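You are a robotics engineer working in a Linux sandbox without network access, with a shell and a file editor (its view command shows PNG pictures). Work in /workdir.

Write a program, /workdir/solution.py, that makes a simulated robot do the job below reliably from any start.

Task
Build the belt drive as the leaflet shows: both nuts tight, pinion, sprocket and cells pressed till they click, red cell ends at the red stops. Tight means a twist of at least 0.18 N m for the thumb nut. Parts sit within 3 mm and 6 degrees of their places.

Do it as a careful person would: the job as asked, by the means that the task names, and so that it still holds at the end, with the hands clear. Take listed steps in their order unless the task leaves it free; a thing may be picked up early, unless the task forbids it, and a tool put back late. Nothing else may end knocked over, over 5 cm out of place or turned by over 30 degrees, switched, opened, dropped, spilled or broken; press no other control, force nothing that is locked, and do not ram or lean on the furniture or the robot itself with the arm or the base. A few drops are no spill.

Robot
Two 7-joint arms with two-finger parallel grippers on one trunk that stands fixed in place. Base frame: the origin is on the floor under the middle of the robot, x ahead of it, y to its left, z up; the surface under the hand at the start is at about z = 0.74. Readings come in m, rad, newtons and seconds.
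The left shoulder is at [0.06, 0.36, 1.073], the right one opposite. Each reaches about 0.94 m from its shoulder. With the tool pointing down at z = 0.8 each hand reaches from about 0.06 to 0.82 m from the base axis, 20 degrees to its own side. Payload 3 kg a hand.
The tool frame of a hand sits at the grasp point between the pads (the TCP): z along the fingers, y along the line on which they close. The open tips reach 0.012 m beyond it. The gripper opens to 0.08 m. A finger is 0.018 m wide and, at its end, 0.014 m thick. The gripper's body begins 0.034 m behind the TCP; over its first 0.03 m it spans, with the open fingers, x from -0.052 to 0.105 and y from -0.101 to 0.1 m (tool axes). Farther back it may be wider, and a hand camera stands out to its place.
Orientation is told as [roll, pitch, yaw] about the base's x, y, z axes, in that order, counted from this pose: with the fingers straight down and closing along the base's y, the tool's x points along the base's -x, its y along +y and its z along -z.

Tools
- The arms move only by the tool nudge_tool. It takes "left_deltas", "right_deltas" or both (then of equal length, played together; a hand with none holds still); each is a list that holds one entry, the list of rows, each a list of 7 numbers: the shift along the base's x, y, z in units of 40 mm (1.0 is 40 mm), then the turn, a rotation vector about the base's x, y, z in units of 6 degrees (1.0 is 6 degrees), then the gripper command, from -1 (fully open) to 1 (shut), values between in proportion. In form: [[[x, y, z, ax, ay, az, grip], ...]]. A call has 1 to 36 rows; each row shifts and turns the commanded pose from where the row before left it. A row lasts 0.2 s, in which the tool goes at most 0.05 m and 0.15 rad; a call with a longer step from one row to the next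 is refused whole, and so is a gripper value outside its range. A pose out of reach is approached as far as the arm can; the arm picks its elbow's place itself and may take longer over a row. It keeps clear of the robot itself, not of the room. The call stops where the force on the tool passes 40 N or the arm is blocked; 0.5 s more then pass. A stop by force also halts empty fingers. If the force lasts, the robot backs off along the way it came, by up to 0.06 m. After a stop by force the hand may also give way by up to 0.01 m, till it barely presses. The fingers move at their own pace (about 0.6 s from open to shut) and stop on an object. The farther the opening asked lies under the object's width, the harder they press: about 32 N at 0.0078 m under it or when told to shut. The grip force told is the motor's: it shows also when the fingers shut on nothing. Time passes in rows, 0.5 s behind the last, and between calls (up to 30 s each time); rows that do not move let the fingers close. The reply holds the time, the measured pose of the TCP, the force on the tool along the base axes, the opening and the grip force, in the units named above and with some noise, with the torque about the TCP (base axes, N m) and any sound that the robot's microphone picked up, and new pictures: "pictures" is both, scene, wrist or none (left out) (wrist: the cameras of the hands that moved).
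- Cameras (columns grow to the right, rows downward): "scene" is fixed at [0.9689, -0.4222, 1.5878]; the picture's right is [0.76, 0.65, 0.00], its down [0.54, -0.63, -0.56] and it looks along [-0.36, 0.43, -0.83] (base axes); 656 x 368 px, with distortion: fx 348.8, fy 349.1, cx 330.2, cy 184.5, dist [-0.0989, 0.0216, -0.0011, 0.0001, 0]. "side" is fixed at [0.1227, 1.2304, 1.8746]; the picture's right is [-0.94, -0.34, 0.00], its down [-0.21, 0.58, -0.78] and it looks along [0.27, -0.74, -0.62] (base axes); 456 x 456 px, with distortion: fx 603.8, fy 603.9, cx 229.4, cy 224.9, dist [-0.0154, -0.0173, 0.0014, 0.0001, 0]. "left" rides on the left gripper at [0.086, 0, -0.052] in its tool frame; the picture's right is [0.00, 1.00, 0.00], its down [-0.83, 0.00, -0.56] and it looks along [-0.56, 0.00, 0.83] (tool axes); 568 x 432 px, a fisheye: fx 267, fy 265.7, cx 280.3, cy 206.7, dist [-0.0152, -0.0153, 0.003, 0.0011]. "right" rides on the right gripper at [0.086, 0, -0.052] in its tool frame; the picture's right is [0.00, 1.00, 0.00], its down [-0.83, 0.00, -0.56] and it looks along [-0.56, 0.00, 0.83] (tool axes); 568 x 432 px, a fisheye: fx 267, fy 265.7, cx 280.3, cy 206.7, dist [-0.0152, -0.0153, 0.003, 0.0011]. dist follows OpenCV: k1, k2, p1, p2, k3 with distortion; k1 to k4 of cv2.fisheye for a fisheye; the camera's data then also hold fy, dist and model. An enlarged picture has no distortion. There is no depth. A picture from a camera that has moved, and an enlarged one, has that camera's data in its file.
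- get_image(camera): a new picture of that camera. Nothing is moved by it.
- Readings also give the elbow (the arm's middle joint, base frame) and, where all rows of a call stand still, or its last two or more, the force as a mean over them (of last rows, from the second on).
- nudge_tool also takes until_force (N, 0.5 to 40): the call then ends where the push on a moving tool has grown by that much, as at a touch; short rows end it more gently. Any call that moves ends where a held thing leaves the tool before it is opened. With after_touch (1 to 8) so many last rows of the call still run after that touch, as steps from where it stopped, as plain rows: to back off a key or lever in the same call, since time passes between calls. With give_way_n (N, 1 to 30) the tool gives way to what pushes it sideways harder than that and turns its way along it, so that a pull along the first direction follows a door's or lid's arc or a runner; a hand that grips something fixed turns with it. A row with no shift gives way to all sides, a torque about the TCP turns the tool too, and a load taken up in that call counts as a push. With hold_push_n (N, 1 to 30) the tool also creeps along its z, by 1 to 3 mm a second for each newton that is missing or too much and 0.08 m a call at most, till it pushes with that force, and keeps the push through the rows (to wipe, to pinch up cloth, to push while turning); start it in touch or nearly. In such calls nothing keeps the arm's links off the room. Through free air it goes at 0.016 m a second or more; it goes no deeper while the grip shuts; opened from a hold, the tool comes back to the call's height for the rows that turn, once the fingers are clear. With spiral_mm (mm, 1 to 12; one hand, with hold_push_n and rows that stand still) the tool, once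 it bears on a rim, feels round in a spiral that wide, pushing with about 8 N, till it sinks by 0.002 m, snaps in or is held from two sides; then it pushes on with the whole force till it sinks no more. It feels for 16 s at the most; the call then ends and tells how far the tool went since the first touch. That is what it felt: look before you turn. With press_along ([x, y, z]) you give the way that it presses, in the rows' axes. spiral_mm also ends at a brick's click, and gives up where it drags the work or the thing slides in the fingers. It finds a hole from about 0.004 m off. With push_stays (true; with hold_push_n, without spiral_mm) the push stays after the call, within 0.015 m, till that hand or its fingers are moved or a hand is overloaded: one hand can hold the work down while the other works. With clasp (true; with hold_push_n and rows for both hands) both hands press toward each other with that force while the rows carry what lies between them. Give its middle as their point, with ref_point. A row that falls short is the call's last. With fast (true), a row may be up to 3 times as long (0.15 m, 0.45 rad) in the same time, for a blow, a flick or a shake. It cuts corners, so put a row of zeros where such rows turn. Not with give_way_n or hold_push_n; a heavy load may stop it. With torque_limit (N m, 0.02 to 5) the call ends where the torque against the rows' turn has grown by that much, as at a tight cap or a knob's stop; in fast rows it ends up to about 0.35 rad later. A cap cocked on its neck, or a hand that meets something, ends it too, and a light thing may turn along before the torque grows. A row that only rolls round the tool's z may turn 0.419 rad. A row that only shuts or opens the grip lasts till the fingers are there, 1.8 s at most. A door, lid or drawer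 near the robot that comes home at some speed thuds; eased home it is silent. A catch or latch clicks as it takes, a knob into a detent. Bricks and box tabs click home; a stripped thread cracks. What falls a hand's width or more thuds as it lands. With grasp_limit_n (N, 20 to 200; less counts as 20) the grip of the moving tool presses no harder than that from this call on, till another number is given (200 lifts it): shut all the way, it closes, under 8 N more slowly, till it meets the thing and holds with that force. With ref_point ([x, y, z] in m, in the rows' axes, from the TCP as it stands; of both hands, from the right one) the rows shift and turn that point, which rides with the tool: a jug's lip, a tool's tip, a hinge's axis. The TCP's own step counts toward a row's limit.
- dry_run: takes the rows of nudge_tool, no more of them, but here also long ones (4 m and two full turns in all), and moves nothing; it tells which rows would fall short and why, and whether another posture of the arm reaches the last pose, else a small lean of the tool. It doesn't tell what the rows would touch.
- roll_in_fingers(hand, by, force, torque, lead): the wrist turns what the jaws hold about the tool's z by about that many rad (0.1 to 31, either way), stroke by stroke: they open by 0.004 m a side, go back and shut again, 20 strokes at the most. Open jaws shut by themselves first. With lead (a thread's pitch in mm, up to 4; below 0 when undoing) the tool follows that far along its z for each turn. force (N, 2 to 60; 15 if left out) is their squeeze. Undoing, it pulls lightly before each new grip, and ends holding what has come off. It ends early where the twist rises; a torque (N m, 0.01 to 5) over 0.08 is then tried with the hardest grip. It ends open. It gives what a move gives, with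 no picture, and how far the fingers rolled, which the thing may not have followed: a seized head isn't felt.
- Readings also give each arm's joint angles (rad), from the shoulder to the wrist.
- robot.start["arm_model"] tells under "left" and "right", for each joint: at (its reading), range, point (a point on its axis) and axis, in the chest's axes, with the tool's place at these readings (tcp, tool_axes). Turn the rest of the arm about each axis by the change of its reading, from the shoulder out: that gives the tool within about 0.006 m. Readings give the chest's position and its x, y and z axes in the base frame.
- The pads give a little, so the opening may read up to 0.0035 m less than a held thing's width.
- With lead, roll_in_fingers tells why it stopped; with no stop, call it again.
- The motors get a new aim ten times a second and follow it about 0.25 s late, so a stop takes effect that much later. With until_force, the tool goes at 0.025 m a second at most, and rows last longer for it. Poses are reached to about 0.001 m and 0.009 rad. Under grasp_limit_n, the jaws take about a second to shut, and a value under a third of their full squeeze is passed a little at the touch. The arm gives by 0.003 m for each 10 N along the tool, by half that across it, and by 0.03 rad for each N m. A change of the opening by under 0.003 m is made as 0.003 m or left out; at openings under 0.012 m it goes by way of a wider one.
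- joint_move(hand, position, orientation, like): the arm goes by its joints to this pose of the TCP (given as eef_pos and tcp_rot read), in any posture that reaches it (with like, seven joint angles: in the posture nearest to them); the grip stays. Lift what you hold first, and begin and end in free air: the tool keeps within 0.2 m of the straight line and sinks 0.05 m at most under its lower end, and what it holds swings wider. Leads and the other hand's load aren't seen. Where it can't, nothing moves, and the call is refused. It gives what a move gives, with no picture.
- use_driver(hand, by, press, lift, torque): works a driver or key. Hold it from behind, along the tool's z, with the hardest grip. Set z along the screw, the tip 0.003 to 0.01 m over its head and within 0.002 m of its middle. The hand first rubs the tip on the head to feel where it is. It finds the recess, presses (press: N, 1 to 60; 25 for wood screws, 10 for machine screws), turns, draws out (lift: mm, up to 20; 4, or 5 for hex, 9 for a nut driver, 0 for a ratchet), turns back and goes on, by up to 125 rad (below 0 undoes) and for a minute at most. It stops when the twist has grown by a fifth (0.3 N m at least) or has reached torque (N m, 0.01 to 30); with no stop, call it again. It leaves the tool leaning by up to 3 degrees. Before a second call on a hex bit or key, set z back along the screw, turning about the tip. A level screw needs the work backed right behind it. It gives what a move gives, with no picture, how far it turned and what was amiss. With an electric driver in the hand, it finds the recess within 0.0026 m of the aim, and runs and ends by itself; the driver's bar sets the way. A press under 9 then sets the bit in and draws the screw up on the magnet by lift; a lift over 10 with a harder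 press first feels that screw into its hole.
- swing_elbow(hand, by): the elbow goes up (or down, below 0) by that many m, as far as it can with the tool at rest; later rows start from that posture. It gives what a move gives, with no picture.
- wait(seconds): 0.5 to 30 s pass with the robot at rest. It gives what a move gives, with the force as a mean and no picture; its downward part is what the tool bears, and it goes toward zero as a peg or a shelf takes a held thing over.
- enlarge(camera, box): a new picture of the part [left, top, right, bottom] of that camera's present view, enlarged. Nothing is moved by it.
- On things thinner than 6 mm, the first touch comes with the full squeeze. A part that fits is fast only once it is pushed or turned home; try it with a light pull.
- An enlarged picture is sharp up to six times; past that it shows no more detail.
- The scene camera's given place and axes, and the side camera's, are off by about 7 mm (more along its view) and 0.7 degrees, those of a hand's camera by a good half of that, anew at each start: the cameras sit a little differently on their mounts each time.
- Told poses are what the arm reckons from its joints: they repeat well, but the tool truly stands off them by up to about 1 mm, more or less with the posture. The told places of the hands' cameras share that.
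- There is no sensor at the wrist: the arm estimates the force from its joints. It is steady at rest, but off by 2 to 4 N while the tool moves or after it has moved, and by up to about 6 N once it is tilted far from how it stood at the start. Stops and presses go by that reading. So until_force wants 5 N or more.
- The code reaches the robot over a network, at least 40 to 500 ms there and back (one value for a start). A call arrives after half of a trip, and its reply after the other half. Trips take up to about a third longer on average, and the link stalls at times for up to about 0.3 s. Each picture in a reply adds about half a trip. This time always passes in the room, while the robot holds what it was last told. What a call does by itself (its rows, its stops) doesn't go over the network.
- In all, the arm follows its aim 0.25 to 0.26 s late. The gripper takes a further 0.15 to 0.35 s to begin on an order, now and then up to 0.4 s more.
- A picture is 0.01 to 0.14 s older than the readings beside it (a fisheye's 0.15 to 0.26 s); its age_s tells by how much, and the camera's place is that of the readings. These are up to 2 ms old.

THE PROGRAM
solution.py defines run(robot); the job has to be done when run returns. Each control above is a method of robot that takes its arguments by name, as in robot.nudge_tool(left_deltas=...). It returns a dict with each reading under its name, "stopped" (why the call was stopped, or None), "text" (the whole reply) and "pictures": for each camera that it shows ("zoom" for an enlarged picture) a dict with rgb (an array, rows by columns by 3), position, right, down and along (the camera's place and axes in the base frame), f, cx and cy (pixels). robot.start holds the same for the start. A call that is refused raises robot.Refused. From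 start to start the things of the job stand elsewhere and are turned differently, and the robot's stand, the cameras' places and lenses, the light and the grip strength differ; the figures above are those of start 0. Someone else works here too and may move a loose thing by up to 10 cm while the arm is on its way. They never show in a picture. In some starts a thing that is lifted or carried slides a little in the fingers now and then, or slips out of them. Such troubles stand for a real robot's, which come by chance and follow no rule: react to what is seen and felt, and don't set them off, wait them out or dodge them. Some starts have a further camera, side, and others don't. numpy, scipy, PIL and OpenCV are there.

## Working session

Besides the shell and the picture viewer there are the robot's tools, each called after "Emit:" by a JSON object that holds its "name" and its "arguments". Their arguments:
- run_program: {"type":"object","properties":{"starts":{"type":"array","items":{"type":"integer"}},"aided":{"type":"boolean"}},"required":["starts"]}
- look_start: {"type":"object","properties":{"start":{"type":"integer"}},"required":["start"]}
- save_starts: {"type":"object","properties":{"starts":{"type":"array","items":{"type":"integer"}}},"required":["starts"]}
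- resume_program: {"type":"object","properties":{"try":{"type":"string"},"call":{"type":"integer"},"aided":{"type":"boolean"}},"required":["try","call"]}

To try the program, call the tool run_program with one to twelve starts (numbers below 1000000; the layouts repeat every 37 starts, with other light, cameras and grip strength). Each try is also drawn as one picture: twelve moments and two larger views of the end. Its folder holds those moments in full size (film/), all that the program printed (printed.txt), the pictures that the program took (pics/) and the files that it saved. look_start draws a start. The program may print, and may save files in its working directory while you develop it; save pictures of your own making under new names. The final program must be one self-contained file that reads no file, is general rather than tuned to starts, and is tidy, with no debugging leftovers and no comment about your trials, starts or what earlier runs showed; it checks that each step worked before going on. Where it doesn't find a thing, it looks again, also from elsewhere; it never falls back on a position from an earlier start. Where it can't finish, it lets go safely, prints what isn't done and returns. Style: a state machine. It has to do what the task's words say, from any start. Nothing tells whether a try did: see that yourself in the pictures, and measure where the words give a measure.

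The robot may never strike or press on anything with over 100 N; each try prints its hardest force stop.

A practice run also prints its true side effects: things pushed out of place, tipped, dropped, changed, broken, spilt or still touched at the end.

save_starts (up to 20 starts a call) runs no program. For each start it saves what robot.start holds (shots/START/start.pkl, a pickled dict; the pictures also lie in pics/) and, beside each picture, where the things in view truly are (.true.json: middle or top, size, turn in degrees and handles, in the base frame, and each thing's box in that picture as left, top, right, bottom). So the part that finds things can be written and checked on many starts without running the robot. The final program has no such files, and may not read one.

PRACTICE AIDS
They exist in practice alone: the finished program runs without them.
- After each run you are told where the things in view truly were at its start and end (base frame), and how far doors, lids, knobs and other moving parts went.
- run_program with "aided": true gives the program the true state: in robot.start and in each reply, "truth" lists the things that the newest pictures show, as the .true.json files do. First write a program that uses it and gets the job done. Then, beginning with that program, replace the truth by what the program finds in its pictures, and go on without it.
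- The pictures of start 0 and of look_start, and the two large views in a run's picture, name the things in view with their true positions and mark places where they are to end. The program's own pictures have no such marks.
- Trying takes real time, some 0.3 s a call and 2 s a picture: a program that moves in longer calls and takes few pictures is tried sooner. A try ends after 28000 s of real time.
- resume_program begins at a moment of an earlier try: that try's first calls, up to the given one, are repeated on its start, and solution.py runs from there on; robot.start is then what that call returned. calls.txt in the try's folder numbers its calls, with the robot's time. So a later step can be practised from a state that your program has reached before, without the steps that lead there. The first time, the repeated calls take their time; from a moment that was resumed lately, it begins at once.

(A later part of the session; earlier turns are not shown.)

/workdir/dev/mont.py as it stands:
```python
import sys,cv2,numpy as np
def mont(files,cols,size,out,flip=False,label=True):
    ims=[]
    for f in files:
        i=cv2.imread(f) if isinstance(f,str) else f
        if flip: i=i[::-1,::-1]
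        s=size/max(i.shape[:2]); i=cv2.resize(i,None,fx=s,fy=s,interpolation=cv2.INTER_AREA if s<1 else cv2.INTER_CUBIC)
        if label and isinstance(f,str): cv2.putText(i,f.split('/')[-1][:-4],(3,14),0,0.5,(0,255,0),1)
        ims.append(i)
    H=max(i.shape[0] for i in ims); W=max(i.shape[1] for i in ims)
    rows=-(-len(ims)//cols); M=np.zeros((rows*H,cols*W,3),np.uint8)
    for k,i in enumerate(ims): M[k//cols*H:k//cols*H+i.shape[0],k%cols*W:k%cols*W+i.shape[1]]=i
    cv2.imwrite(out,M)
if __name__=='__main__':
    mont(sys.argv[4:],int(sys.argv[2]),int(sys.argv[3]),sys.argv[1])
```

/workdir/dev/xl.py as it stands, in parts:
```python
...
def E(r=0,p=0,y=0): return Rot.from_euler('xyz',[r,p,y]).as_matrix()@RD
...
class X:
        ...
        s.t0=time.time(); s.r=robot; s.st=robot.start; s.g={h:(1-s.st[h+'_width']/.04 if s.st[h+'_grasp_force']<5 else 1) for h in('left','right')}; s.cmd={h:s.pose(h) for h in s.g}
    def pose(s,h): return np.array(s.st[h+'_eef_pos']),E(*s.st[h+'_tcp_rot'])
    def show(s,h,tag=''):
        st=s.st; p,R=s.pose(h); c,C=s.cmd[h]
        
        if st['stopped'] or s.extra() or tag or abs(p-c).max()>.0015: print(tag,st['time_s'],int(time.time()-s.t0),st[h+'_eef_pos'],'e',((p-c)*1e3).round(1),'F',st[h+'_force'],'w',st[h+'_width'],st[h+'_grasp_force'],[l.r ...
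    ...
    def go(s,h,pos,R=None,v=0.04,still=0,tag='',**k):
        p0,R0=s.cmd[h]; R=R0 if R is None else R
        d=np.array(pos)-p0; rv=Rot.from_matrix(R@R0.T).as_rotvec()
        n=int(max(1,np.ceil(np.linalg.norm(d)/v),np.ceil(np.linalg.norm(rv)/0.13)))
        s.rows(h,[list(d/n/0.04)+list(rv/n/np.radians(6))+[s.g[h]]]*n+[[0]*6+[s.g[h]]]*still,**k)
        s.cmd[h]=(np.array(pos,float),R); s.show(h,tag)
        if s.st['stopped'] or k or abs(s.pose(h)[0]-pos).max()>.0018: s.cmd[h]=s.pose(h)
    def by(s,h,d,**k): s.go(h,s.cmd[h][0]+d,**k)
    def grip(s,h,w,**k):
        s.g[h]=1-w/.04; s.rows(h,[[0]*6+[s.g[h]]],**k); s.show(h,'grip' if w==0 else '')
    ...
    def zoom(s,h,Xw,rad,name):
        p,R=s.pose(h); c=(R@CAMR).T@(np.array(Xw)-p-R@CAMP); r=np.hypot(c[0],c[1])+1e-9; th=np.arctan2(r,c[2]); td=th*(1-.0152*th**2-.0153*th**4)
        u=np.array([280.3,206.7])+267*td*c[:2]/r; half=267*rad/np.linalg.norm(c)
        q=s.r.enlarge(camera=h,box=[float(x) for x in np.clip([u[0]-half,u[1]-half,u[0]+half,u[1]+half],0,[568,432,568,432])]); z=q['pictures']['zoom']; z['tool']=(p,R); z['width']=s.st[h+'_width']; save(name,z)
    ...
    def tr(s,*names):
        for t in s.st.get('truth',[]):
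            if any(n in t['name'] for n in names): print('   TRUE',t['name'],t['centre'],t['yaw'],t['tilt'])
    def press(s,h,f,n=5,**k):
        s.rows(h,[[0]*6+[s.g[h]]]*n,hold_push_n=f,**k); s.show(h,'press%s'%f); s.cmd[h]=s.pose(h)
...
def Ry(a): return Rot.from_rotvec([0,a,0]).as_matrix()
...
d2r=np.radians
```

View /workdir/start0/pics/000_scene.png

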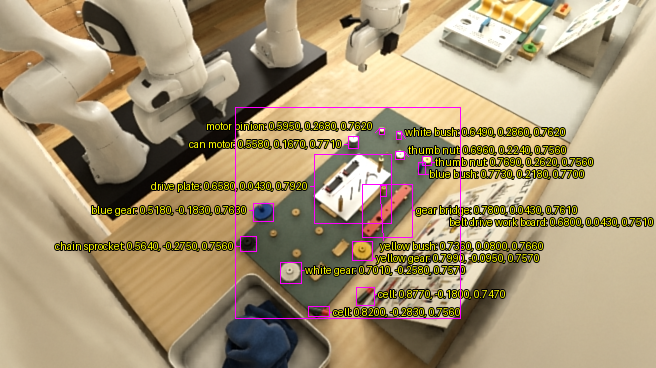

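View /workdir/runs/011_start0/film.png

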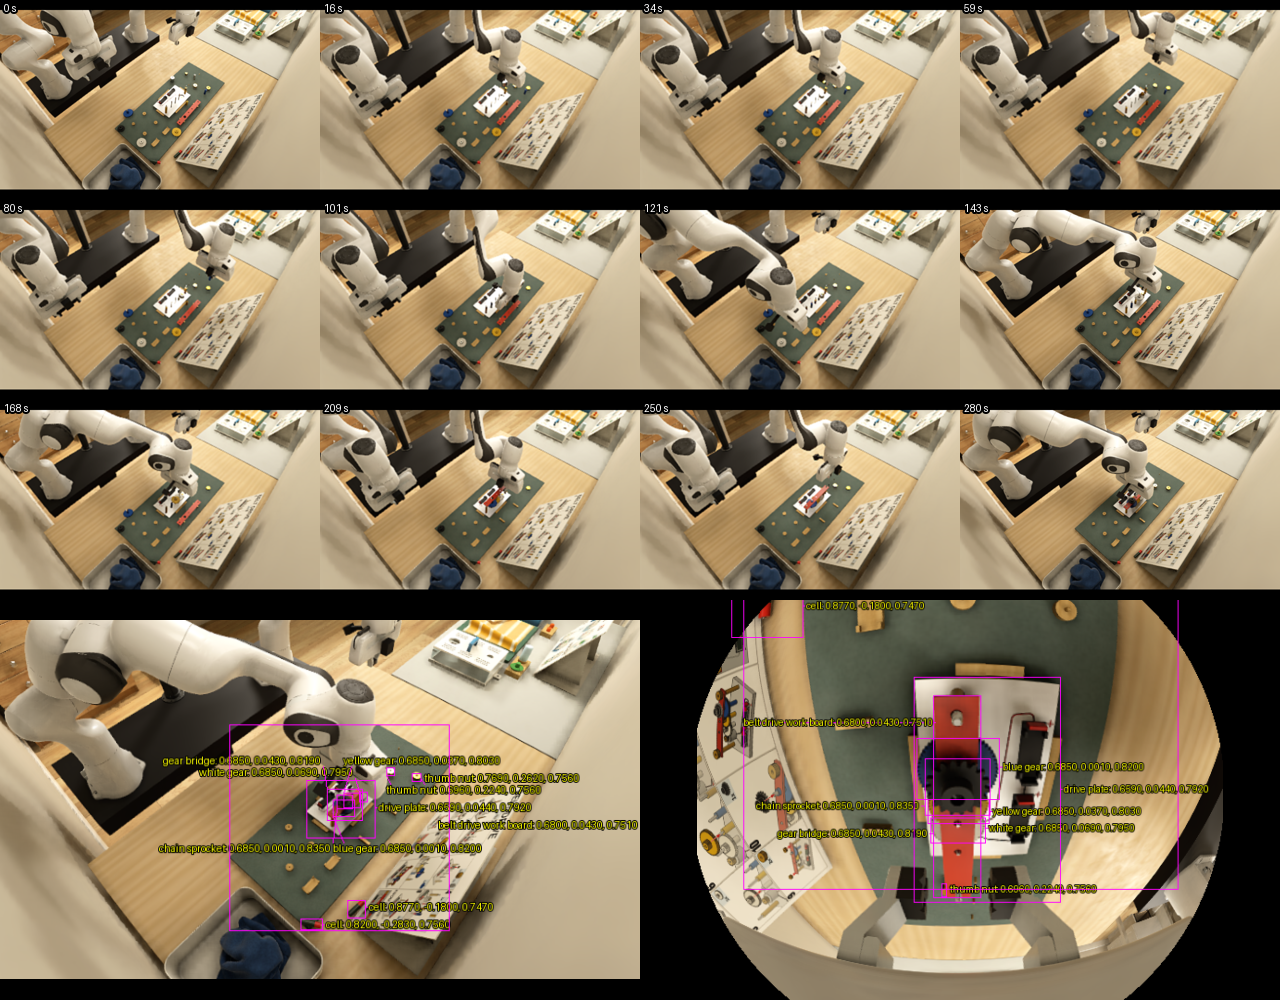

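```bash
cd /workdir; python3 -c "
import json
d=json.load(open('shots/0/pics/000_scene.true.json'))
print(type(d))
for t in (d if isinstance(d,list) else d.get('things',d)): print(t)
" | cut -c1-400; ls runs/011_start0; cat dev/parts_meas.py; cat dev/ortho.py
```

```text
<class 'dict'>
{'name': 'can motor', 'centre': [0.558, 0.167, 0.771], 'size': [0.028, 0.028, 0.044], 'yaw': 162.0, 'tilt': 0, 'foot_top_z': [0.749, 0.793], 'box': [348, 136, 358, 148]}
{'name': 'white bush', 'centre': [0.649, 0.286, 0.762], 'size': [0.012, 0.011, 0.026], 'yaw': 85.0, 'tilt': 0, 'foot_top_z': [0.749, 0.775], 'box': [396, 131, 401, 139]}
{'name': 'white gear', 'centre': [0.701, -0.258, 0.757], 'size': [0.047, 0.047, 0.016], 'yaw': -87.0, 'tilt': 0, 'foot_top_z': [0.749, 0.765], 'box': [280, 262, 301, 283]}
{'name': 'yellow bush', 'centre': [0.736, 0.08, 0.766], 'size': [0.012, 0.011, 0.034], 'yaw': -179.0, 'tilt': 0, 'foot_top_z': [0.749, 0.783], 'box': [380, 185, 386, 196]}
{'name': 'yellow gear', 'centre': [0.799, -0.095, 0.757], 'size': [0.047, 0.047, 0.016], 'yaw': -116.0, 'tilt': 0, 'foot_top_z': [0.749, 0.765], 'box': [352, 241, 372, 260]}
{'name': 'blue bush', 'centre': [0.773, 0.218, 0.77], 'size': [0.012, 0.011, 0.042], 'yaw': -54.0, 'tilt': 0, 'foot_top_z': [0.749, 0.791], 'box': [418, 162, 425, 174]}
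{'name': 'blue gear', 'centre': [0.518, -0.183, 0.763], 'size': [0.055, 0.055, 0.034], 'yaw': -2.0, 'tilt': 13, 'foot_top_z': [0.74, 0.785], 'box': [253, 203, 273, 221]}
{'name': 'gear bridge', 'centre': [0.78, 0.043, 0.761], 'size': [0.198, 0.026, 0.005], 'yaw': -90.0, 'tilt': 0, 'foot_top_z': [0.759, 0.764], 'box': [362, 184, 412, 237]}
{'name': 'motor pinion', 'centre': [0.595, 0.268, 0.762], 'size': [0.015, 0.015, 0.01], 'yaw': -90.0, 'tilt': 0, 'foot_top_z': [0.757, 0.767], 'box': [379, 128, 384, 134]}
{'name': 'thumb nut', 'centre': [0.696, 0.224, 0.756], 'size': [0.025, 0.025, 0.015], 'yaw': -13.0, 'tilt': 0, 'foot_top_z': [0.749, 0.764], 'box': [395, 151, 404, 159]}
{'name': 'thumb nut', 'centre': [0.769, 0.262, 0.756], 'size': [0.025, 0.025, 0.015], 'yaw': 117.0, 'tilt': 0, 'foot_top_z': [0.749, 0.764], 'box': [422, 156, 431, 165]}
{'name': 'chain sprocket', 'centre': [0.564, -0.275, 0.756], 'size': [0.036, 0.036, 0.015], 'yaw': -89.0, 'tilt': 0, 'foot_top_z': [0.749, 0.764], 'box': [240, 236, 256, 251]}
{'name': 'cell', 'centre': [0.877, -0.18, 0.747], 'size': [0.05, 0.014, 0.014], 'yaw': 83.0, 'tilt': 45, 'foot_top_z': [0.737, 0.757], 'box': [356, 287, 374, 305]}
{'name': 'cell', 'centre': [0.82, -0.283, 0.756], 'size': [0.05, 0.014, 0.014], 'yaw': 29.0, 'tilt': 0, 'foot_top_z': [0.749, 0.763], 'box': [308, 306, 329, 316]}
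{'name': 'drive plate', 'centre': [0.658, 0.043, 0.792], 'size': [0.204, 0.12, 0.086], 'yaw': -90.0, 'tilt': 0, 'foot_top_z': [0.749, 0.835], 'box': [314, 154, 391, 223]}
{'name': 'belt drive work board', 'centre': [0.68, 0.043, 0.751], 'size': [0.68, 0.29, 0.022], 'yaw': -90.0, 'tilt': 0, 'foot_top_z': [0.74, 0.762], 'box': [235, 107, 460, 318]}
blue gear.pkl
blue gear.png
calls.txt
film
film.png
gear bridge.pkl
gear bridge.png
pics
printed.txt
solution.py
sprocket.pkl
sprocket.png
thumb nut.pkl
thumb nut.png
yellow gear.pkl
yellow gear.png
from meas import *
from mont import mont
D='/workdir/runs/008_start0/'
P0=pickle.load(open('/tmp/P.pkl','rb'))
calL=[P0[k] for k in 'cx cy cz ca cb cc'.split()]
def plate(P,v):
    g=type('o',(),P); C=v.T@T6([g.cx,g.cy,g.cz,g.ca,g.cb,g.cc])
    T=np.linalg.inv(C)@T6([g.px,g.py,g.pz,0,0,g.pc]); eye=np.linalg.inv(T)[:3,3]
    E=[('out',*e) for e in rect(-.06,.06,-.102,.102,0,30)]
    if ST:
      for y in(.088,-.088): E+=[('po',*e) for e in sil(.026,y,.0059,.002,.054,eye)]
    return T,E,[]
P=dict(cx=0,cy=0,cz=0,ca=0,cb=0,cc=0,px=.658,py=.043,pz=.761,pc=0); ST=0
vs=[V(D+f'rv{k}.pkl') for k in range(3)]
fit(vs,plate,P,list(P),(20,14,8,5),0); ST=1; fit(vs,plate,P,list(P),(3,2,2))
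calR=[P[k] for k in 'cx cy cz ca cb cc'.split()]
def rev(cal,prof,rings):
    def m(P,v):
        val=lambda a:P[a] if isinstance(a,str) else a
        T=np.linalg.inv(v.T@T6(cal))@T6([P['x'],P['y'],P['z'],P['a'],P['b'],0]); eye=np.linalg.inv(T)[:3,3]; E=[];S=[]
        for r,z0,z1 in prof:
            r,z0,z1=val(r),val(z0),val(z1); S.append(('c',0,0,r,z0,z1))
            E+=[('c',*circle((0,0,z0),r,60)),('c',*circle((0,0,z1),r,60))]+[('s',*e) for e in sil(0,0,r,z0,z1,eye,8)]
        for r,z in rings: E.append(('r',*circle((0,0,val(z)),val(r),30)))
        return T,E,S
    return m
out=[]
for n,cal,pos,prof,rings,G in[
 ('bg',calR,[.5218,-.183,.7465,0,-.225],[('R',0,'h'),('r','h','h2'),('r2','h2',.034)],[],dict(R=.0268,h=.006,r=.006,h2=.024,r2=.0035)),
 ('spr',calR,[.564,-.275,.749,0,0],[('R',0,'h'),('r','h',.015)],[('b0',.015)],dict(R=.017,h=.005,r=.008,b0=.0035)),
 ('wg',calR,[.701,-.258,.749,0,0],[('R',0,'h'),('r','h',.016)],[('b0',.016)],dict(R=.0228,h=.006,r=.007,b0=.0027)),
 ('mo',calL,[.558,.167,.748,0,0],[('R',0,'h'),('r','h','h2'),('r2','h2',.044)],[('R','c')],dict(R=.014,h=.031,r=.005,h2=.033,r2=.002,c=.005)),
 ('pin',calL,[.595,.268,.756,0,0],[('R',0,.01)],[('b0',.01)],dict(R=.007,b0=.002)),
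 ('nut',calL,[.696,.224,.748,0,0],[('r',0,'h'),('R','h',.015)],[('b0',.015)],dict(R=.0125,h=.004,r=.007,b0=.003)),]:
    vs=[V(D+f'{n}{k}.pkl') for k in range(2)]; P=dict(zip('xyzab',pos)); P.update(G); m=rev(cal,prof,rings)
    fit(vs,m,P,list('xyz'),(14,10,8,5),0); print(n); fit(vs,m,P,list(P),(6,5,4,3),0);fit(vs,m,P,list(P),(3,))
    out+=[draw(vs[1],1)]
mont(out,3,568,'/tmp/m1.png')
import numpy as np,cv2,pickle
from mont import mont
def proj(p,X):
    X=X-p['position']; c=np.stack([X@p['right'],X@p['down'],X@p['along']],-1)
    r=np.hypot(c[...,0],c[...,1])+1e-9; th=np.arctan2(r,c[...,2]); k=p['dist']
    td=th*(1+k[0]*th**2+k[1]*th**4+k[2]*th**6+k[3]*th**8)
    return (p['cx']+p['f']*td*c[...,0]/r).astype(np.float32),(p['cy']+p['fy']*td*c[...,1]/r).astype(np.float32)
def ortho(p,z,x0,x1,y0,y1,res):
    xs=np.arange(x0,x1,res); ys=np.arange(y0,y1,res); X=np.stack(np.meshgrid(xs,ys,indexing='ij')+(np.full((len(xs),len(ys)),z),),-1)
    return cv2.remap(p['rgb'],*proj(p,X),cv2.INTER_LINEAR)
if __name__=='__main__':
  ims=[]
  for s in range(37):
    d=pickle.load(open(f'../shots/{s}/start.pkl','rb'))
    a=ortho(d['pictures']['right'],.82,.58,1.0,-.62,-.2,.003)[:,:,::-1]
    b=ortho(d['pictures']['right'],.742,.58,1.0,-.32,0,.003)[:,:,::-1]
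    c=ortho(d['pictures']['left'],.742,.58,1.0,0,.32,.003)[:,:,::-1]
    i=np.hstack([a,b,c]).copy()
    for y in(-.32,-.42): cv2.line(i,(int((y+.62)/.003),0),(int((y+.62)/.003),20),(0,0,255),1)
    cv2.line(i,(140,int((.88-.58)/.003)),(155,int((.88-.58)/.003)),(0,0,255),1)
    cv2.putText(i,str(s),(3,20),0,0.6,(0,255,0),2); ims.append(i)
  mont(ims,5,356,'/tmp/m1.png')
```

```bash
cd /workdir; cat > solution.py <<'EOF'
import sys; sys.path.insert(0,'/workdir/dev')
from xl import *
def put(x,h,name,P,hg,wopen,seat,depth,lead,press=(),R0=None,R1=None,ax=np.array([0,0,1.]),rel=True):
    P=np.array(P); x.grip(h,wopen); x.go(h,[*P[:2],0.92],R0); x.go(h,P+ax*(hg+.025)); x.go(h,P+ax*hg,v=.006,until_force=8); x.grip(h,0); x.by(h,[0,0,.13]); x.tr(name)
    W=np.array(seat)+[0,0,hg]; x.go(h,[*W[:2],0.92],R1); x.go(h,W+[0,0,lead+.01],still=1); x.zoom(h,x.pose(h)[0]-[0,0,.012],.045,name); x.tr(name)
    x.go(h,W+[0,0,depth],v=.003,until_force=6,tag='in'); x.tr(name)
    for f in press: x.press(h,f)
    if rel: x.grip(h,x.st[h+'_width']+.008); x.by(h,[0,0,.08]); x.tr(name)
def nut(x,robot,h):
    for i in range(4):
        x.st=robot.roll_in_fingers(hand=h,by=31,lead=1.0,torque=0.25); x.show(h,'roll'); print(x.st[h+'_tcp_rot'],x.st[h+'_moment']); x.tr('nut')
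        if 'twist' in x.st['text'] or 'torque' in x.st['text']: break
    x.cmd[h]=x.pose(h); x.g[h]=1-x.st[h+'_width']/.04; x.by(h,[0,0,.08]); x.tr('nut')
def run(robot):
    x=X(robot); h='left'; x.st=robot.get_image(camera='scene'); x.st=robot.wait(seconds=.5)
    put(x,h,'thumb nut',[0.696,0.2243,0.748],.018,.04,[0.6846,0.1315,0.821],.004,.014,R0=E(0,0,d2r(-90)),rel=False)
    nut(x,robot,h)
    x.go(h,[0.5,0.35,1.0],E())
EOF
```

```text
(no output)
```

Emit:
{"name": "resume_program", "arguments": {"try": "runs/011_start0", "call": 121, "aided": true}}

```text
start 0: the program ran to its end; ended at 405 s after 17 calls; force stops 0; side effects: none; picture: runs/012_start0/film.png
truly, at the start (base frame, m): can motor middle [0.558, 0.167, 0.771], turned 162.0 degrees; white bush middle [0.649, 0.286, 0.762], turned 85.0 degrees; white gear middle [0.701, -0.258, 0.757], turned -87.0 degrees; yellow bush middle [0.736, 0.08, 0.766], turned -179.0 degrees; yellow gear middle [0.799, -0.095, 0.757], turned -116.0 degrees; blue bush middle [0.773, 0.218, 0.77], turned -54.0 degrees; blue gear middle [0.518, -0.183, 0.763], turned -2.0 degrees; gear bridge middle [0.78, 0.043, 0.761], turned -90.0 degrees; motor pinion middle [0.595, 0.268, 0.762], turned -90.0 degrees; thumb nut middle [0.696, 0.224, 0.756], turned -13.0 degrees; thumb nut middle [0.769, 0.262, 0.756], turned 117.0 degrees; chain sprocket middle [0.564, -0.275, 0.756], turned -89.0 degrees; cell middle [0.877, -0.18, 0.747], turned 83.0 degrees; cell middle [0.82, -0.283, 0.756], turned 29.0 degrees; drive plate middle [0.658, 0.043, 0.792], turned -90.0 degrees; belt drive work board middle [0.68, 0.043, 0.751], turned -90.0 degrees
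truly, at the end (base frame, m): can motor middle [0.684, 0.102, 0.774], turned 162.0 degrees; white bush middle [0.684, 0.069, 0.774], turned 89.0 degrees; white gear middle [0.684, 0.069, 0.795], turned -87.0 degrees; yellow bush middle [0.684, 0.038, 0.778], turned -179.0 degrees; yellow gear middle [0.684, 0.037, 0.803], turned -26.0 degrees; blue bush middle [0.684, 0.002, 0.782], turned -54.0 degrees; blue gear middle [0.684, 0.001, 0.82], turned 88.0 degrees; gear bridge middle [0.684, 0.044, 0.819], turned -90.0 degrees; motor pinion middle [0.684, 0.102, 0.791], turned -90.0 degrees; thumb nut middle [0.683, 0.132, 0.829], turned -38.0 degrees; thumb nut middle [0.769, 0.262, 0.756], turned 117.0 degrees; chain sprocket middle [0.564, -0.275, 0.756], turned -89.0 degrees; cell middle [0.877, -0.18, 0.747], turned 83.0 degrees; cell middle [0.82, -0.283, 0.756], turned 29.0 degrees; blue t-shirt middle [0.782, -0.437, 0.775], its own corners (two of the hem, then the upper outer ends) [[0.705, -0.444, 0.745], [0.777, -0.435, 0.745], [0.833, -0.538, 0.745], [0.728, -0.362, 0.745]], the middle of its top edge [0.868, -0.461, 0.749], 20% lying open; laundry basket middle [0.78, -0.45, 0.78], turned -90.0 degrees
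grip 225.4 12 [0.6958, 0.2234, 0.7665] e [-0.1  0.  -0.4] F [-0.5, -2.0, 0.7] w 0.0237 32.1 []
   TRUE thumb nut [0.696, 0.224, 0.886] -14.0 0
   TRUE thumb nut [0.769, 0.262, 0.756] 117.0 0
   TRUE thumb nut [0.684, 0.132, 0.852] -14.0 0
   TRUE thumb nut [0.769, 0.262, 0.756] 117.0 0
in 232.5 28 [0.6839, 0.1313, 0.8456] e [-0.7 -0.2  2.6] F [-1.0, -1.6, 3.1] w 0.0237 32.1 ['stopped in row 7 (left hand): the force on the tool changed by as much as was asked; ']
   TRUE thumb nut [0.684, 0.132, 0.835] -14.0 0
   TRUE thumb nut [0.769, 0.262, 0.756] 117.0 0
roll 296.2 171 [0.6839, 0.1313, 0.8438] e [ 0.   0.  -1.8] F [1.3, -1.5, 2.7] w 0.0378 0.1 ['fingers rolled: 18.326', 'strokes: 7']
[-0.007, 0.002, 2.081] [0.31, 0.17, 0.02]
   TRUE thumb nut [0.684, 0.132, 0.833] 14.0 0
   TRUE thumb nut [0.769, 0.262, 0.756] 117.0 0
roll 358.9 320 [0.6832, 0.1314, 0.8414] e [-0.7  0.1 -4.2] F [-0.4, -1.2, 1.4] w 0.0378 0.1 ['fingers rolled: 15.708', 'strokes: 6']
[0.007, 0.005, 2.066] [0.23, 0.06, -0.08]
   TRUE thumb nut [0.683, 0.132, 0.83] -167.0 0
   TRUE thumb nut [0.769, 0.262, 0.756] 117.0 0
roll 401.2 425 [0.6831, 0.1314, 0.84] e [-0.8  0.1 -5.6] F [-0.8, -2.3, 0.4] w 0.0378 0.0 ['fingers rolled: 3.648', 'strokes: 5', 'stopped: the twist at the wrist rose to the torque asked for']
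[-0.007, -0.003, -0.941] [0.3, -0.05, -0.01]
   TRUE thumb nut [0.683, 0.132, 0.829] -38.0 0
   TRUE thumb nut [0.769, 0.262, 0.756] 117.0 0
   TRUE thumb nut [0.683, 0.132, 0.829] -38.0 0
   TRUE thumb nut [0.769, 0.262, 0.756] 117.0 0
```

```bash
cd /workdir; cat runs/012_start0/calls.txt | tail -20; cat runs/010_start35/solution.py; cat runs/010_start35/printed.txt | cut -c1-250 | tail -40
```

```text
119 213.1 s nudge_tool
120 214.8 s nudge_tool
121 216.0 s nudge_tool
122 216.3 s get_image
123 217.8 s wait
124 218.9 s nudge_tool
125 220.6 s nudge_tool
126 222.2 s nudge_tool
127 224.0 s nudge_tool
128 225.4 s nudge_tool
129 227.0 s nudge_tool
130 228.4 s nudge_tool
131 229.8 s nudge_tool
132 230.1 s enlarge
133 232.5 s nudge_tool
134 296.2 s roll_in_fingers
135 358.9 s roll_in_fingers
136 401.2 s roll_in_fingers
137 402.4 s nudge_tool
138 404.8 s nudge_tool
import sys; sys.path.insert(0,'/workdir/dev')
from xl import *
def cells(x):
    h='right'
    x.go('left',[0.5,0.35,1.0],E())
    x.grip(h,0.024)
    x.go(h,[0.793,-0.157,0.88],E(0,0,d2r(73+180-130)))
    x.go(h,[0.793,-0.157,0.88],E(0,0,d2r(73)))
    x.go(h,[0.793,-0.157,0.79])
    x.go(h,[0.793,-0.157,0.7635],v=0.01,until_force=8)
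    x.grip(h,0.0)
    x.by(h,[0,0,0.06]); x.tr('cell')
    x.zoom(h,x.pose(h)[0]-[0,0,.007],.04,'cellheld')
    R=Ry(d2r(-18))@E(0,0,d2r(90)); C=np.array([0.6186,0.0057,0.771]); off=R@[0,0,.0075]
    x.go(h,[0.6,-0.1,0.88],R); x.go(h,C-off+[0,0,.07]); x.go(h,C-off+[0,0,.025]); x.tr('cell')
    x.zoom(h,C,.06,'cellhover')
    x.go(h,C-off+[0,0,-.002],v=0.003,until_force=6); x.tr('cell')
    x.zoom(h,C,.04,'celldown')
    x.grip(h,0.02); x.tr('cell')
    x.by(h,[0,0,0.09]); x.tr('cell')
    x.go(h,[0.6,0.0057,0.88],E()); x.grip(h,0.004); x.go(h,C+[0,0,.035])
    x.go(h,C+[0,0,.012],v=0.003,until_force=6); x.tr('cell')
    for f in(8,14,20,28): x.press(h,f)
    x.by(h,[0,0,0.09]); x.tr('cell'); x.grip(h,0.08); x.zoom(h,C,.06,'cellin')
def put(x,h,name,P,hg,wopen,seat,depth,lead,press=(),rel=0):
    P=np.array(P); x.grip(h,wopen); x.go(h,[*P[:2],0.9]); x.go(h,P+[0,0,hg+.025]); x.go(h,P+[0,0,hg],v=.006,until_force=8); x.grip(h,0); x.by(h,[0,0,.13]); x.tr(name)
    W=np.array(seat)+[0,0,hg]; x.go(h,[*W[:2],0.9]); x.go(h,W+[0,0,lead+.01],still=1); x.zoom(h,x.pose(h)[0]-[0,0,.015],.04,name); x.tr(name)
    x.go(h,W+[0,0,depth],v=.003,until_force=6,tag='in'); x.tr(name)
    for f in press: x.press(h,f)
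    x.grip(h,x.st[h+'_width']+.008); x.by(h,[0,0,.08]); x.tr(name)
def run(robot):
    x=X(robot)
    if abs(robot.start['left_eef_pos'][0]-.5594)>.001: return cells(x)
    x.go('right',[0.45,-0.4,1.0],E())
    h='left'; x.go(h,[0.558,0.1675,0.9],E(0,0,d2r(-90)))
    put(x,h,'can motor',[0.558,0.1675,0.748],.033,.045,[0.684,0.1015,0.751],-.004,.01)
    put(x,h,'motor pinion',[0.595,0.2685,0.756],.013,.03,[0.684,0.1015,0.785],-.004,.011,(8,14,20,28))
    put(x,h,'white bush',[0.649,0.2862,0.748],.026,.03,[0.684,0.0695,0.760],.004,.066)
    put(x,h,'blue bush',[0.773,0.2182,0.748],.038,.03,[0.684,0.0015,0.760],-.003,.066)
    x.go(h,[0.736,0.0803,0.9],E(0,0,0))
    put(x,h,'yellow bush',[0.736,0.0803,0.748],.038,.024,[0.684,0.0375,0.760],.008,.066)
    x.go(h,[0.5,0.35,1.0])
    h='right'; x.go(h,[0.7,-0.2,0.92],E(0,0,d2r(90)))
    put(x,h,'white gear',[0.7017,-0.2573,0.749],.0195,.034,[0.6846,0.0697,0.787],-.003,.04)
grip 2.8 [0.6185, -0.1722, 0.997] e [0.  0.  0.1] F [-1.3, 0.1, 0.9] w 0.0241 0.0 []
grip 12.9 [0.7938, -0.1576, 0.7635] e [ 0.  -0.1  0.2] F [-1.1, 0.9, 1.2] w 0.0129 38.2 []
   TRUE cell [0.794, -0.157, 0.816] 73.0 0
   TRUE cell [0.743, -0.278, 0.756] -20.0 0
   TRUE cell [0.619, 0.006, 0.797] 89.0 18
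   TRUE cell [0.743, -0.278, 0.756] -20.0 0
 22.6 [0.6156, 0.0047, 0.7827] e [-0.7 -1.   6.6] F [-1.7, -0.5, -0.7] w 0.0129 38.3 ['stopped in row 10 (right hand): the force on the tool changed by as much as was asked; ']
   TRUE cell [0.618, 0.005, 0.775] 89.0 18
   TRUE cell [0.743, -0.278, 0.756] -20.0 0
grip 24.0 [0.6163, 0.0058, 0.7833] e [0.7 1.1 0.6] F [-0.4, 0.2, 0.4] w 0.0197 0.2 []
   TRUE cell [0.618, 0.005, 0.775] 89.0 18
   TRUE cell [0.743, -0.278, 0.756] -20.0 0
   TRUE cell [0.618, 0.005, 0.775] 89.0 18
   TRUE cell [0.743, -0.278, 0.756] -20.0 0
grip 29.6 [0.6006, 0.0068, 0.8804] e [0.6 1.1 0.4] F [-0.3, 0.0, 0.5] w 0.0037 0.1 []
 32.6 [0.6195, 0.0066, 0.794] e [ 0.9  0.9 11. ] F [-1.5, 1.1, 0.5] w 0.0037 0.0 ['stopped in row 7 (right hand): the force on the tool changed by as much as was asked; ']
   TRUE cell [0.618, 0.005, 0.775] 89.0 10
   TRUE cell [0.743, -0.278, 0.756] -20.0 0
press8 34.2 [0.6203, 0.0067, 0.7918] e [ 0.8  0.1 -2.2] F [-0.7, -0.5, 6.0] w 0.0037 0.1 []
press14 35.8 [0.6207, 0.0066, 0.79] e [ 0.4 -0.1 -1.8] F [-3.3, -2.4, 14.7] w 0.0037 0.1 []
press20 37.4 [0.6207, 0.0066, 0.79] e [0. 0. 0.] F [-3.3, -3.0, 19.8] w 0.0037 0.1 []
press28 39.0 [0.6209, 0.0067, 0.7899] e [ 0.2  0.1 -0.1] F [-6.3, -5.2, 27.3] w 0.0037 0.0 []
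 40.2 [0.6192, 0.0063, 0.8656] e [ -1.7  -0.4 -14.3] F [-0.7, 0.1, -1.1] w 0.0037 0.0 []
   TRUE cell [0.618, 0.005, 0.771] 89.0 1
   TRUE cell [0.743, -0.278, 0.756] -20.0 0
grip 41.9 [0.6193, 0.0065, 0.8659] e [ -1.6  -0.2 -14. ] F [-0.4, 0.1, -0.4] w 0.0796 0.0 []
```

```bash
cd /workdir; cat > solution.py <<'EOF'
import sys; sys.path.insert(0,'/workdir/dev')
from xl import *
def cell(x,P,yaw,Y,y1,dy=0,ty=0):
    h='right'
    x.grip(h,0.024)
    x.go(h,[*P,0.88],E(0,0,d2r(yaw)))
    x.go(h,[*P,0.79])
    x.go(h,[*P,0.7635],v=0.01,until_force=8)
    x.grip(h,0.0)
    x.by(h,[0,0,0.1]); x.tr('cell')
    x.go(h,[0.65,-0.1,0.88],E(0,0,d2r((yaw+y1)/2)))
    R=Ry(d2r(-18))@E(0,0,d2r(y1)); C=np.array([0.6186,Y+dy,0.771]); off=R@[0,0,.0075]
    x.go(h,[0.6,-0.1,0.88],R); x.go(h,C-off+[0,0,.07]); x.go(h,C-off+[0,0,.025]); x.tr('cell')
    x.zoom(h,C,.06,'cellhover%d'%yaw)
    x.go(h,C-off+[0,0,-.002],v=0.003,until_force=6); x.tr('cell')
    x.zoom(h,C,.04,'celldown%d'%yaw)
    x.grip(h,0.02); x.tr('cell')
    x.by(h,[0,0,0.09]); x.tr('cell')
    x.go(h,[0.6,Y,0.88],E()); x.grip(h,0.004); x.go(h,C+[0,0,.035]); x.zoom(h,C,.05,'cellrest%d'%yaw)
    x.go(h,C+[0,0,.012],v=0.003,until_force=6); x.tr('cell')
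    for f in(8,14,20,28): x.press(h,f)
    x.by(h,[0,0,0.09]); x.tr('cell'); x.grip(h,0.08); x.zoom(h,C,.06,'cellin%d'%yaw)
def run(robot):
    x=X(robot)
    x.go('left',[0.5,0.35,1.0],E())
    cell(x,[0.793,-0.157],73,0.0057,-90)
    cell(x,[0.743,-0.2775],-20,0.0817,-90,dy=.002)
EOF
```

```text
(no output)
```

Emit:
{"name": "run_program", "arguments": {"starts": [35], "aided": true}}

```text
start 35: the program ran to its end; ended at 80 s after 55 calls; force stops 1, the hardest at 40 N; side effects: none; picture: runs/013_start35/film.png
truly, at the start (base frame, m): can motor middle [0.658, 0.181, 0.771], turned -55.0 degrees; white bush middle [0.537, 0.322, 0.762], turned -70.0 degrees; white gear middle [0.656, -0.24, 0.757], turned 93.0 degrees; yellow bush middle [0.786, 0.269, 0.766], turned 120.0 degrees; yellow gear middle [0.656, -0.112, 0.761], turned 43.0 degrees; blue bush middle [0.822, 0.014, 0.77], turned 117.0 degrees; blue gear middle [0.555, -0.127, 0.766], turned 105.0 degrees; gear bridge middle [0.78, 0.043, 0.761], turned -90.0 degrees; motor pinion middle [0.595, 0.268, 0.762], turned -90.0 degrees; thumb nut middle [0.76, 0.204, 0.756], turned 3.0 degrees; thumb nut middle [0.7, 0.266, 0.756], turned -23.0 degrees; chain sprocket middle [0.557, -0.305, 0.754], turned 144.0 degrees; cell middle [0.793, -0.157, 0.756], turned 73.0 degrees; cell middle [0.743, -0.278, 0.756], turned -20.0 degrees; drive plate middle [0.658, 0.043, 0.792], turned -90.0 degrees; belt drive work board middle [0.68, 0.043, 0.751], turned -90.0 degrees
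truly, at the end (base frame, m): can motor middle [0.658, 0.181, 0.771], turned -55.0 degrees; white bush middle [0.537, 0.322, 0.762], turned -70.0 degrees; white gear middle [0.656, -0.24, 0.757], turned 93.0 degrees; yellow bush middle [0.786, 0.269, 0.766], turned 120.0 degrees; yellow gear middle [0.656, -0.112, 0.761], turned 43.0 degrees; blue bush middle [0.822, 0.014, 0.77], turned 117.0 degrees; blue gear middle [0.555, -0.127, 0.766], turned 105.0 degrees; gear bridge middle [0.78, 0.043, 0.761], turned -90.0 degrees; motor pinion middle [0.595, 0.268, 0.762], turned -90.0 degrees; thumb nut middle [0.76, 0.204, 0.756], turned 3.0 degrees; thumb nut middle [0.7, 0.266, 0.756], turned -23.0 degrees; chain sprocket middle [0.557, -0.305, 0.754], turned 144.0 degrees; cell middle [0.786, -0.087, 0.756], turned 74.0 degrees; cell middle [0.743, -0.278, 0.756], turned -20.0 degrees; drive plate middle [0.658, 0.044, 0.792], turned -90.0 degrees; belt drive work board middle [0.68, 0.043, 0.751], turned -90.0 degrees
0.2 0.2 0. ] F [-6.0, -2.4, 13.8] w 0.0041 0.4 []
press20 37.5 65 [0.6204, 0.0058, 0.776] e [0.3 0.2 0. ] F [-8.2, -3.7, 19.6] w 0.0044 1.4 []
press28 39.2 71 [0.6202, 0.0059, 0.776] e [-0.2  0.1  0. ] F [-9.5, -5.4, 27.3] w 0.0044 1.1 []
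 40.4 74 [0.6201, 0.0054, 0.8533] e [ -0.1  -0.5 -12.7] F [0.0, -0.2, -0.2] w 0.0041 0.2 []
   TRUE cell [0.786, -0.087, 0.756] 74.0 126
   TRUE cell [0.743, -0.278, 0.756] -20.0 0
 48.5 85 [0.7431, -0.2781, 0.7856] e [ 0.1 -0.6 22.1] F [-0.3, 1.7, 1.1] w 0.0241 0.0 ['stopped in row 2 (right hand): the force on the tool changed by as much as was asked; ']
grip 49.8 87 [0.7432, -0.2782, 0.7857] e [ 0.1 -0.1  0.1] F [-0.8, 1.1, 0.5] w 0.0 29.5 []
   TRUE cell [0.786, -0.087, 0.756] 74.0 126
   TRUE cell [0.743, -0.278, 0.756] -20.0 0
   TRUE cell [0.786, -0.087, 0.756] 74.0 126
   TRUE cell [0.743, -0.278, 0.756] -20.0 0
 60.2 104 [0.6166, 0.0838, 0.7796] e [0.3 0.1 3.5] F [-2.0, 1.7, 0.6] w 0.0 29.6 ['stopped in row 10 (right hand): the force on the tool changed by as much as was asked; ']
   TRUE cell [0.786, -0.087, 0.756] 74.0 126
   TRUE cell [0.743, -0.278, 0.756] -20.0 0
   TRUE cell [0.786, -0.087, 0.756] 74.0 126
   TRUE cell [0.743, -0.278, 0.756] -20.0 0
   TRUE cell [0.786, -0.087, 0.756] 74.0 126
   TRUE cell [0.743, -0.278, 0.756] -20.0 0
 70.7 125 [0.6186, 0.083, 0.7847] e [ 0.  -0.7  1.7] F [-1.5, 0.6, 2.1] w 0.0041 0.0 ['stopped in row 8 (right hand): the force on the tool changed by as much as was asked; ']
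   TRUE cell [0.786, -0.087, 0.756] 74.0 126
   TRUE cell [0.743, -0.278, 0.756] -20.0 0
press8 72.3 130 [0.6186, 0.0831, 0.7845] e [ 0.   0.1 -0.2] F [-4.4, -1.5, 8.0] w 0.0037 0.0 []
press14 74.0 135 [0.6187, 0.0832, 0.7843] e [ 0.1  0.1 -0.2] F [-4.0, -2.0, 12.6] w 0.0037 0.1 []
press20 75.6 140 [0.6191, 0.0835, 0.7836] e [ 0.4  0.3 -0.7] F [-7.5, -4.8, 19.8] w 0.0034 0.0 []
press28 76.6 143 [0.619, 0.0822, 0.776] e [-0.1 -1.3 -7.6] F [-0.7, 0.9, 3.0] w 0.0041 0.1 ['stops so far: 1, the hardest at 40 N', 'stopped in row 3 (right hand): the force on the tool passed its limit at 40 N (the readings are from after the stop); the commanded pose is now the measured one']
 77.9 146 [0.619, 0.0817, 0.8655] e [ 0.  -0.5 -0.5] F [-0.2, 0.6, 1.2] w 0.0041 0.0 ['stops so far: 1, the hardest at 40 N']
   TRUE cell [0.786, -0.087, 0.756] 74.0 126
   TRUE cell [0.743, -0.278, 0.756] -20.0 0
 79.7 148 [0.619, 0.0822, 0.8657] e [ 0.   0.  -0.3] F [-0.4, 1.3, 1.1] w 0.0799 0.1 ['stops so far: 1, the hardest at 40 N']
```

```bash
cd /workdir; head -24 runs/013_start35/printed.txt | cut -c1-260; cat runs/013_start35/calls.txt | head -12
```

```text
grip 9.5 11 [0.7928, -0.1571, 0.7637] e [ 0.  -0.1  0. ] F [-1.2, 0.5, 0.7] w 0.0 27.6 []
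   TRUE cell [0.786, -0.087, 0.756] 74.0 126
   TRUE cell [0.743, -0.278, 0.756] -20.0 0
   TRUE cell [0.786, -0.087, 0.756] 74.0 126
   TRUE cell [0.743, -0.278, 0.756] -20.0 0
 21.5 28 [0.6151, 0.0047, 0.7785] e [-1.2 -1.   2.4] F [-1.9, 0.4, 4.8] w 0.0 27.4 []
   TRUE cell [0.786, -0.087, 0.756] 74.0 126
   TRUE cell [0.743, -0.278, 0.756] -20.0 0
   TRUE cell [0.786, -0.087, 0.756] 74.0 126
   TRUE cell [0.743, -0.278, 0.756] -20.0 0
 24.9 38 [0.6149, 0.0052, 0.866] e [-0.2  0.5 -2.5] F [0.3, 1.2, -0.3] w 0.0201 0.1 []
   TRUE cell [0.786, -0.087, 0.756] 74.0 126
   TRUE cell [0.743, -0.278, 0.756] -20.0 0
 28.1 41 [0.6016, 0.0049, 0.8802] e [ 1.6 -0.8  0.2] F [-0.8, 0.8, -0.1] w 0.0201 0.0 []
   TRUE cell [0.786, -0.087, 0.756] 74.0 126
   TRUE cell [0.743, -0.278, 0.756] -20.0 0
press8 34.3 52 [0.6199, 0.0054, 0.776] e [ 0.   0.  -7.5] F [-3.8, -1.1, 7.6] w 0.0041 0.5 []
press14 35.9 59 [0.6201, 0.0056, 0.776] e [0.2 0.2 0. ] F [-6.0, -2.4, 13.8] w 0.0041 0.4 []
press20 37.5 65 [0.6204, 0.0058, 0.776] e [0.3 0.2 0. ] F [-8.2, -3.7, 19.6] w 0.0044 1.4 []
press28 39.2 71 [0.6202, 0.0059, 0.776] e [-0.2  0.1  0. ] F [-9.5, -5.4, 27.3] w 0.0044 1.1 []
 40.4 74 [0.6201, 0.0054, 0.8533] e [ -0.1  -0.5 -12.7] F [0.0, -0.2, -0.2] w 0.0041 0.2 []
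   TRUE cell [0.786, -0.087, 0.756] 74.0 126
   TRUE cell [0.743, -0.278, 0.756] -20.0 0
 48.5 85 [0.7431, -0.2781, 0.7856] e [ 0.1 -0.6 22.1] F [-0.3, 1.7, 1.1] w 0.0241 0.0 ['stopped in row 2 (right hand): the force on the tool changed by as much as was asked; ']
1 1.2 s nudge_tool
2 2.8 s nudge_tool
3 5.4 s nudge_tool
4 6.6 s nudge_tool
5 8.3 s nudge_tool
6 9.5 s nudge_tool
7 10.7 s nudge_tool
8 13.5 s nudge_tool
9 16.5 s nudge_tool
10 17.7 s nudge_tool
11 18.7 s nudge_tool
12 18.8 s enlarge
```

View /workdir/runs/013_start35/film.png

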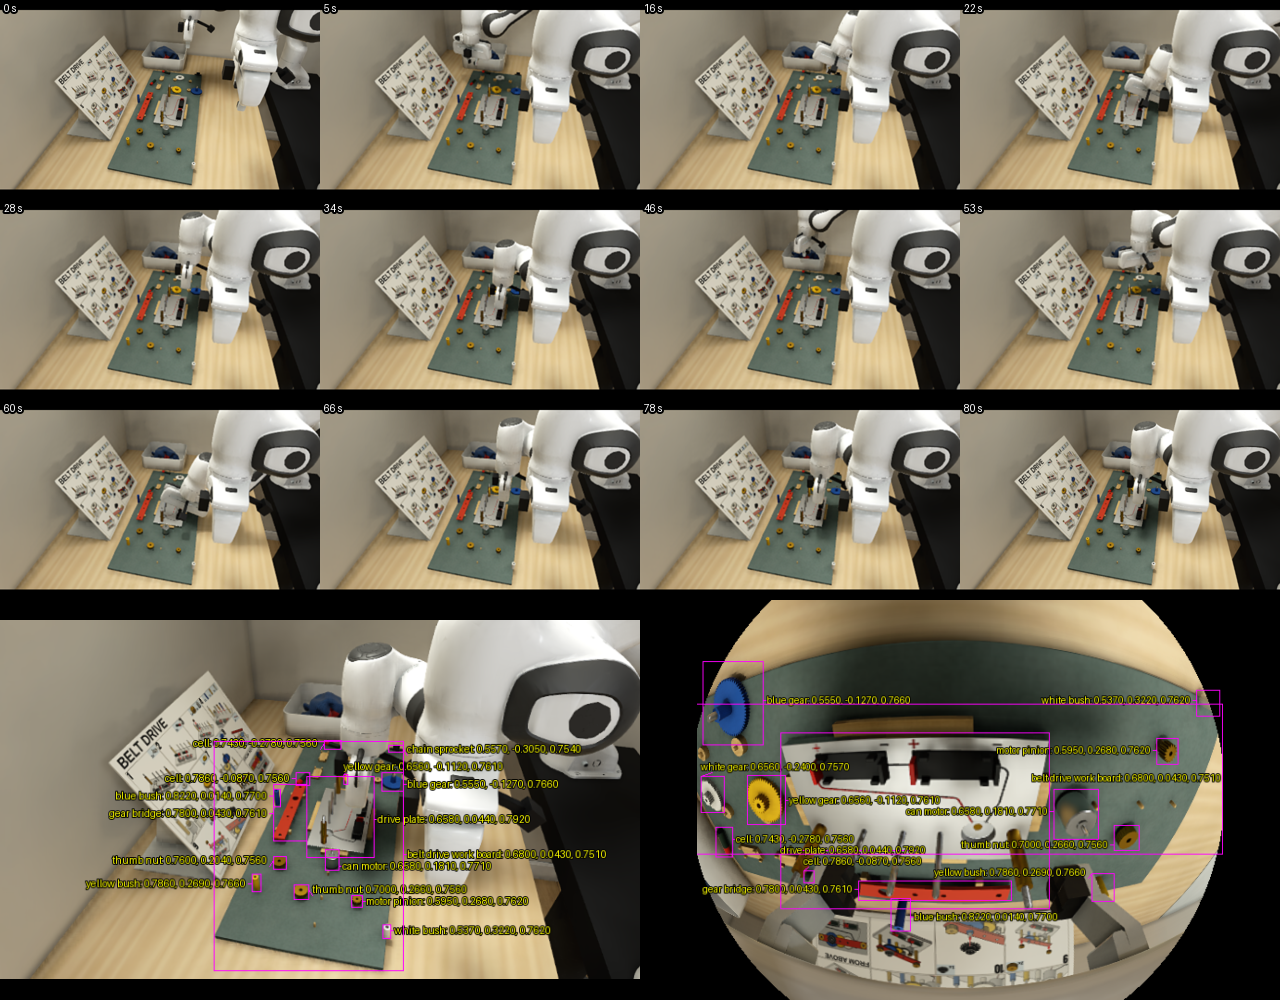

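```bash
cd /workdir; cat > solution.py <<'EOF'
import sys; sys.path.insert(0,'/workdir/dev')
from xl import *
def cell(x,P,yaw,Y,y1,dy=0,ty=0):
    h='right'
    x.grip(h,0.024)
    x.go(h,[*P,0.88],E(0,0,d2r(yaw)))
    x.go(h,[*P,0.80])
    t=min([t for t in x.r.get_image(camera='scene')['truth'] if t['name']=='cell'],key=lambda t:np.hypot(t['centre'][0]-P[0],t['centre'][1]-P[1])); P=np.array(t['centre'][:2])+[0,.0003]
    x.go(h,[*P,0.80])
    x.go(h,[*P,0.7635],v=0.01,until_force=8)
    x.grip(h,0.0)
    x.by(h,[0,0,0.1]); x.tr('cell')
    x.go(h,[0.65,-0.1,0.88],E(0,0,d2r((yaw+y1)/2)))
    R=Ry(d2r(-18))@E(0,0,d2r(y1)); C=np.array([0.6186,Y+dy,0.771]); off=R@[0,0,.0075]
    x.go(h,[0.6,-0.1,0.88],R); x.go(h,C-off+[0,0,.07]); x.go(h,C-off+[0,0,.025]); x.tr('cell')
    x.zoom(h,C,.06,'cellhover%d'%yaw)
    x.go(h,C-off+[0,0,-.002],v=0.003,until_force=6); x.tr('cell')
    x.zoom(h,C,.04,'celldown%d'%yaw)
    x.grip(h,0.02); x.tr('cell')
    x.by(h,[0,0,0.09]); x.tr('cell')
    x.go(h,[0.6,Y,0.88],E()); x.grip(h,0.004); x.go(h,C+[0,0,.035]); x.zoom(h,C,.05,'cellrest%d'%yaw)
    x.go(h,C+[0,0,.012],v=0.003,until_force=6); x.tr('cell')
    for f in(8,14,20,28): x.press(h,f)
    x.by(h,[0,0,0.09]); x.tr('cell'); x.grip(h,0.08); x.zoom(h,C,.06,'cellin%d'%yaw)
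def run(robot):
    x=X(robot)
    x.go('left',[0.5,0.35,1.0],E())
    cell(x,[0.793,-0.157],73,0.0057,-90)
EOF
```

```text
(no output)
```

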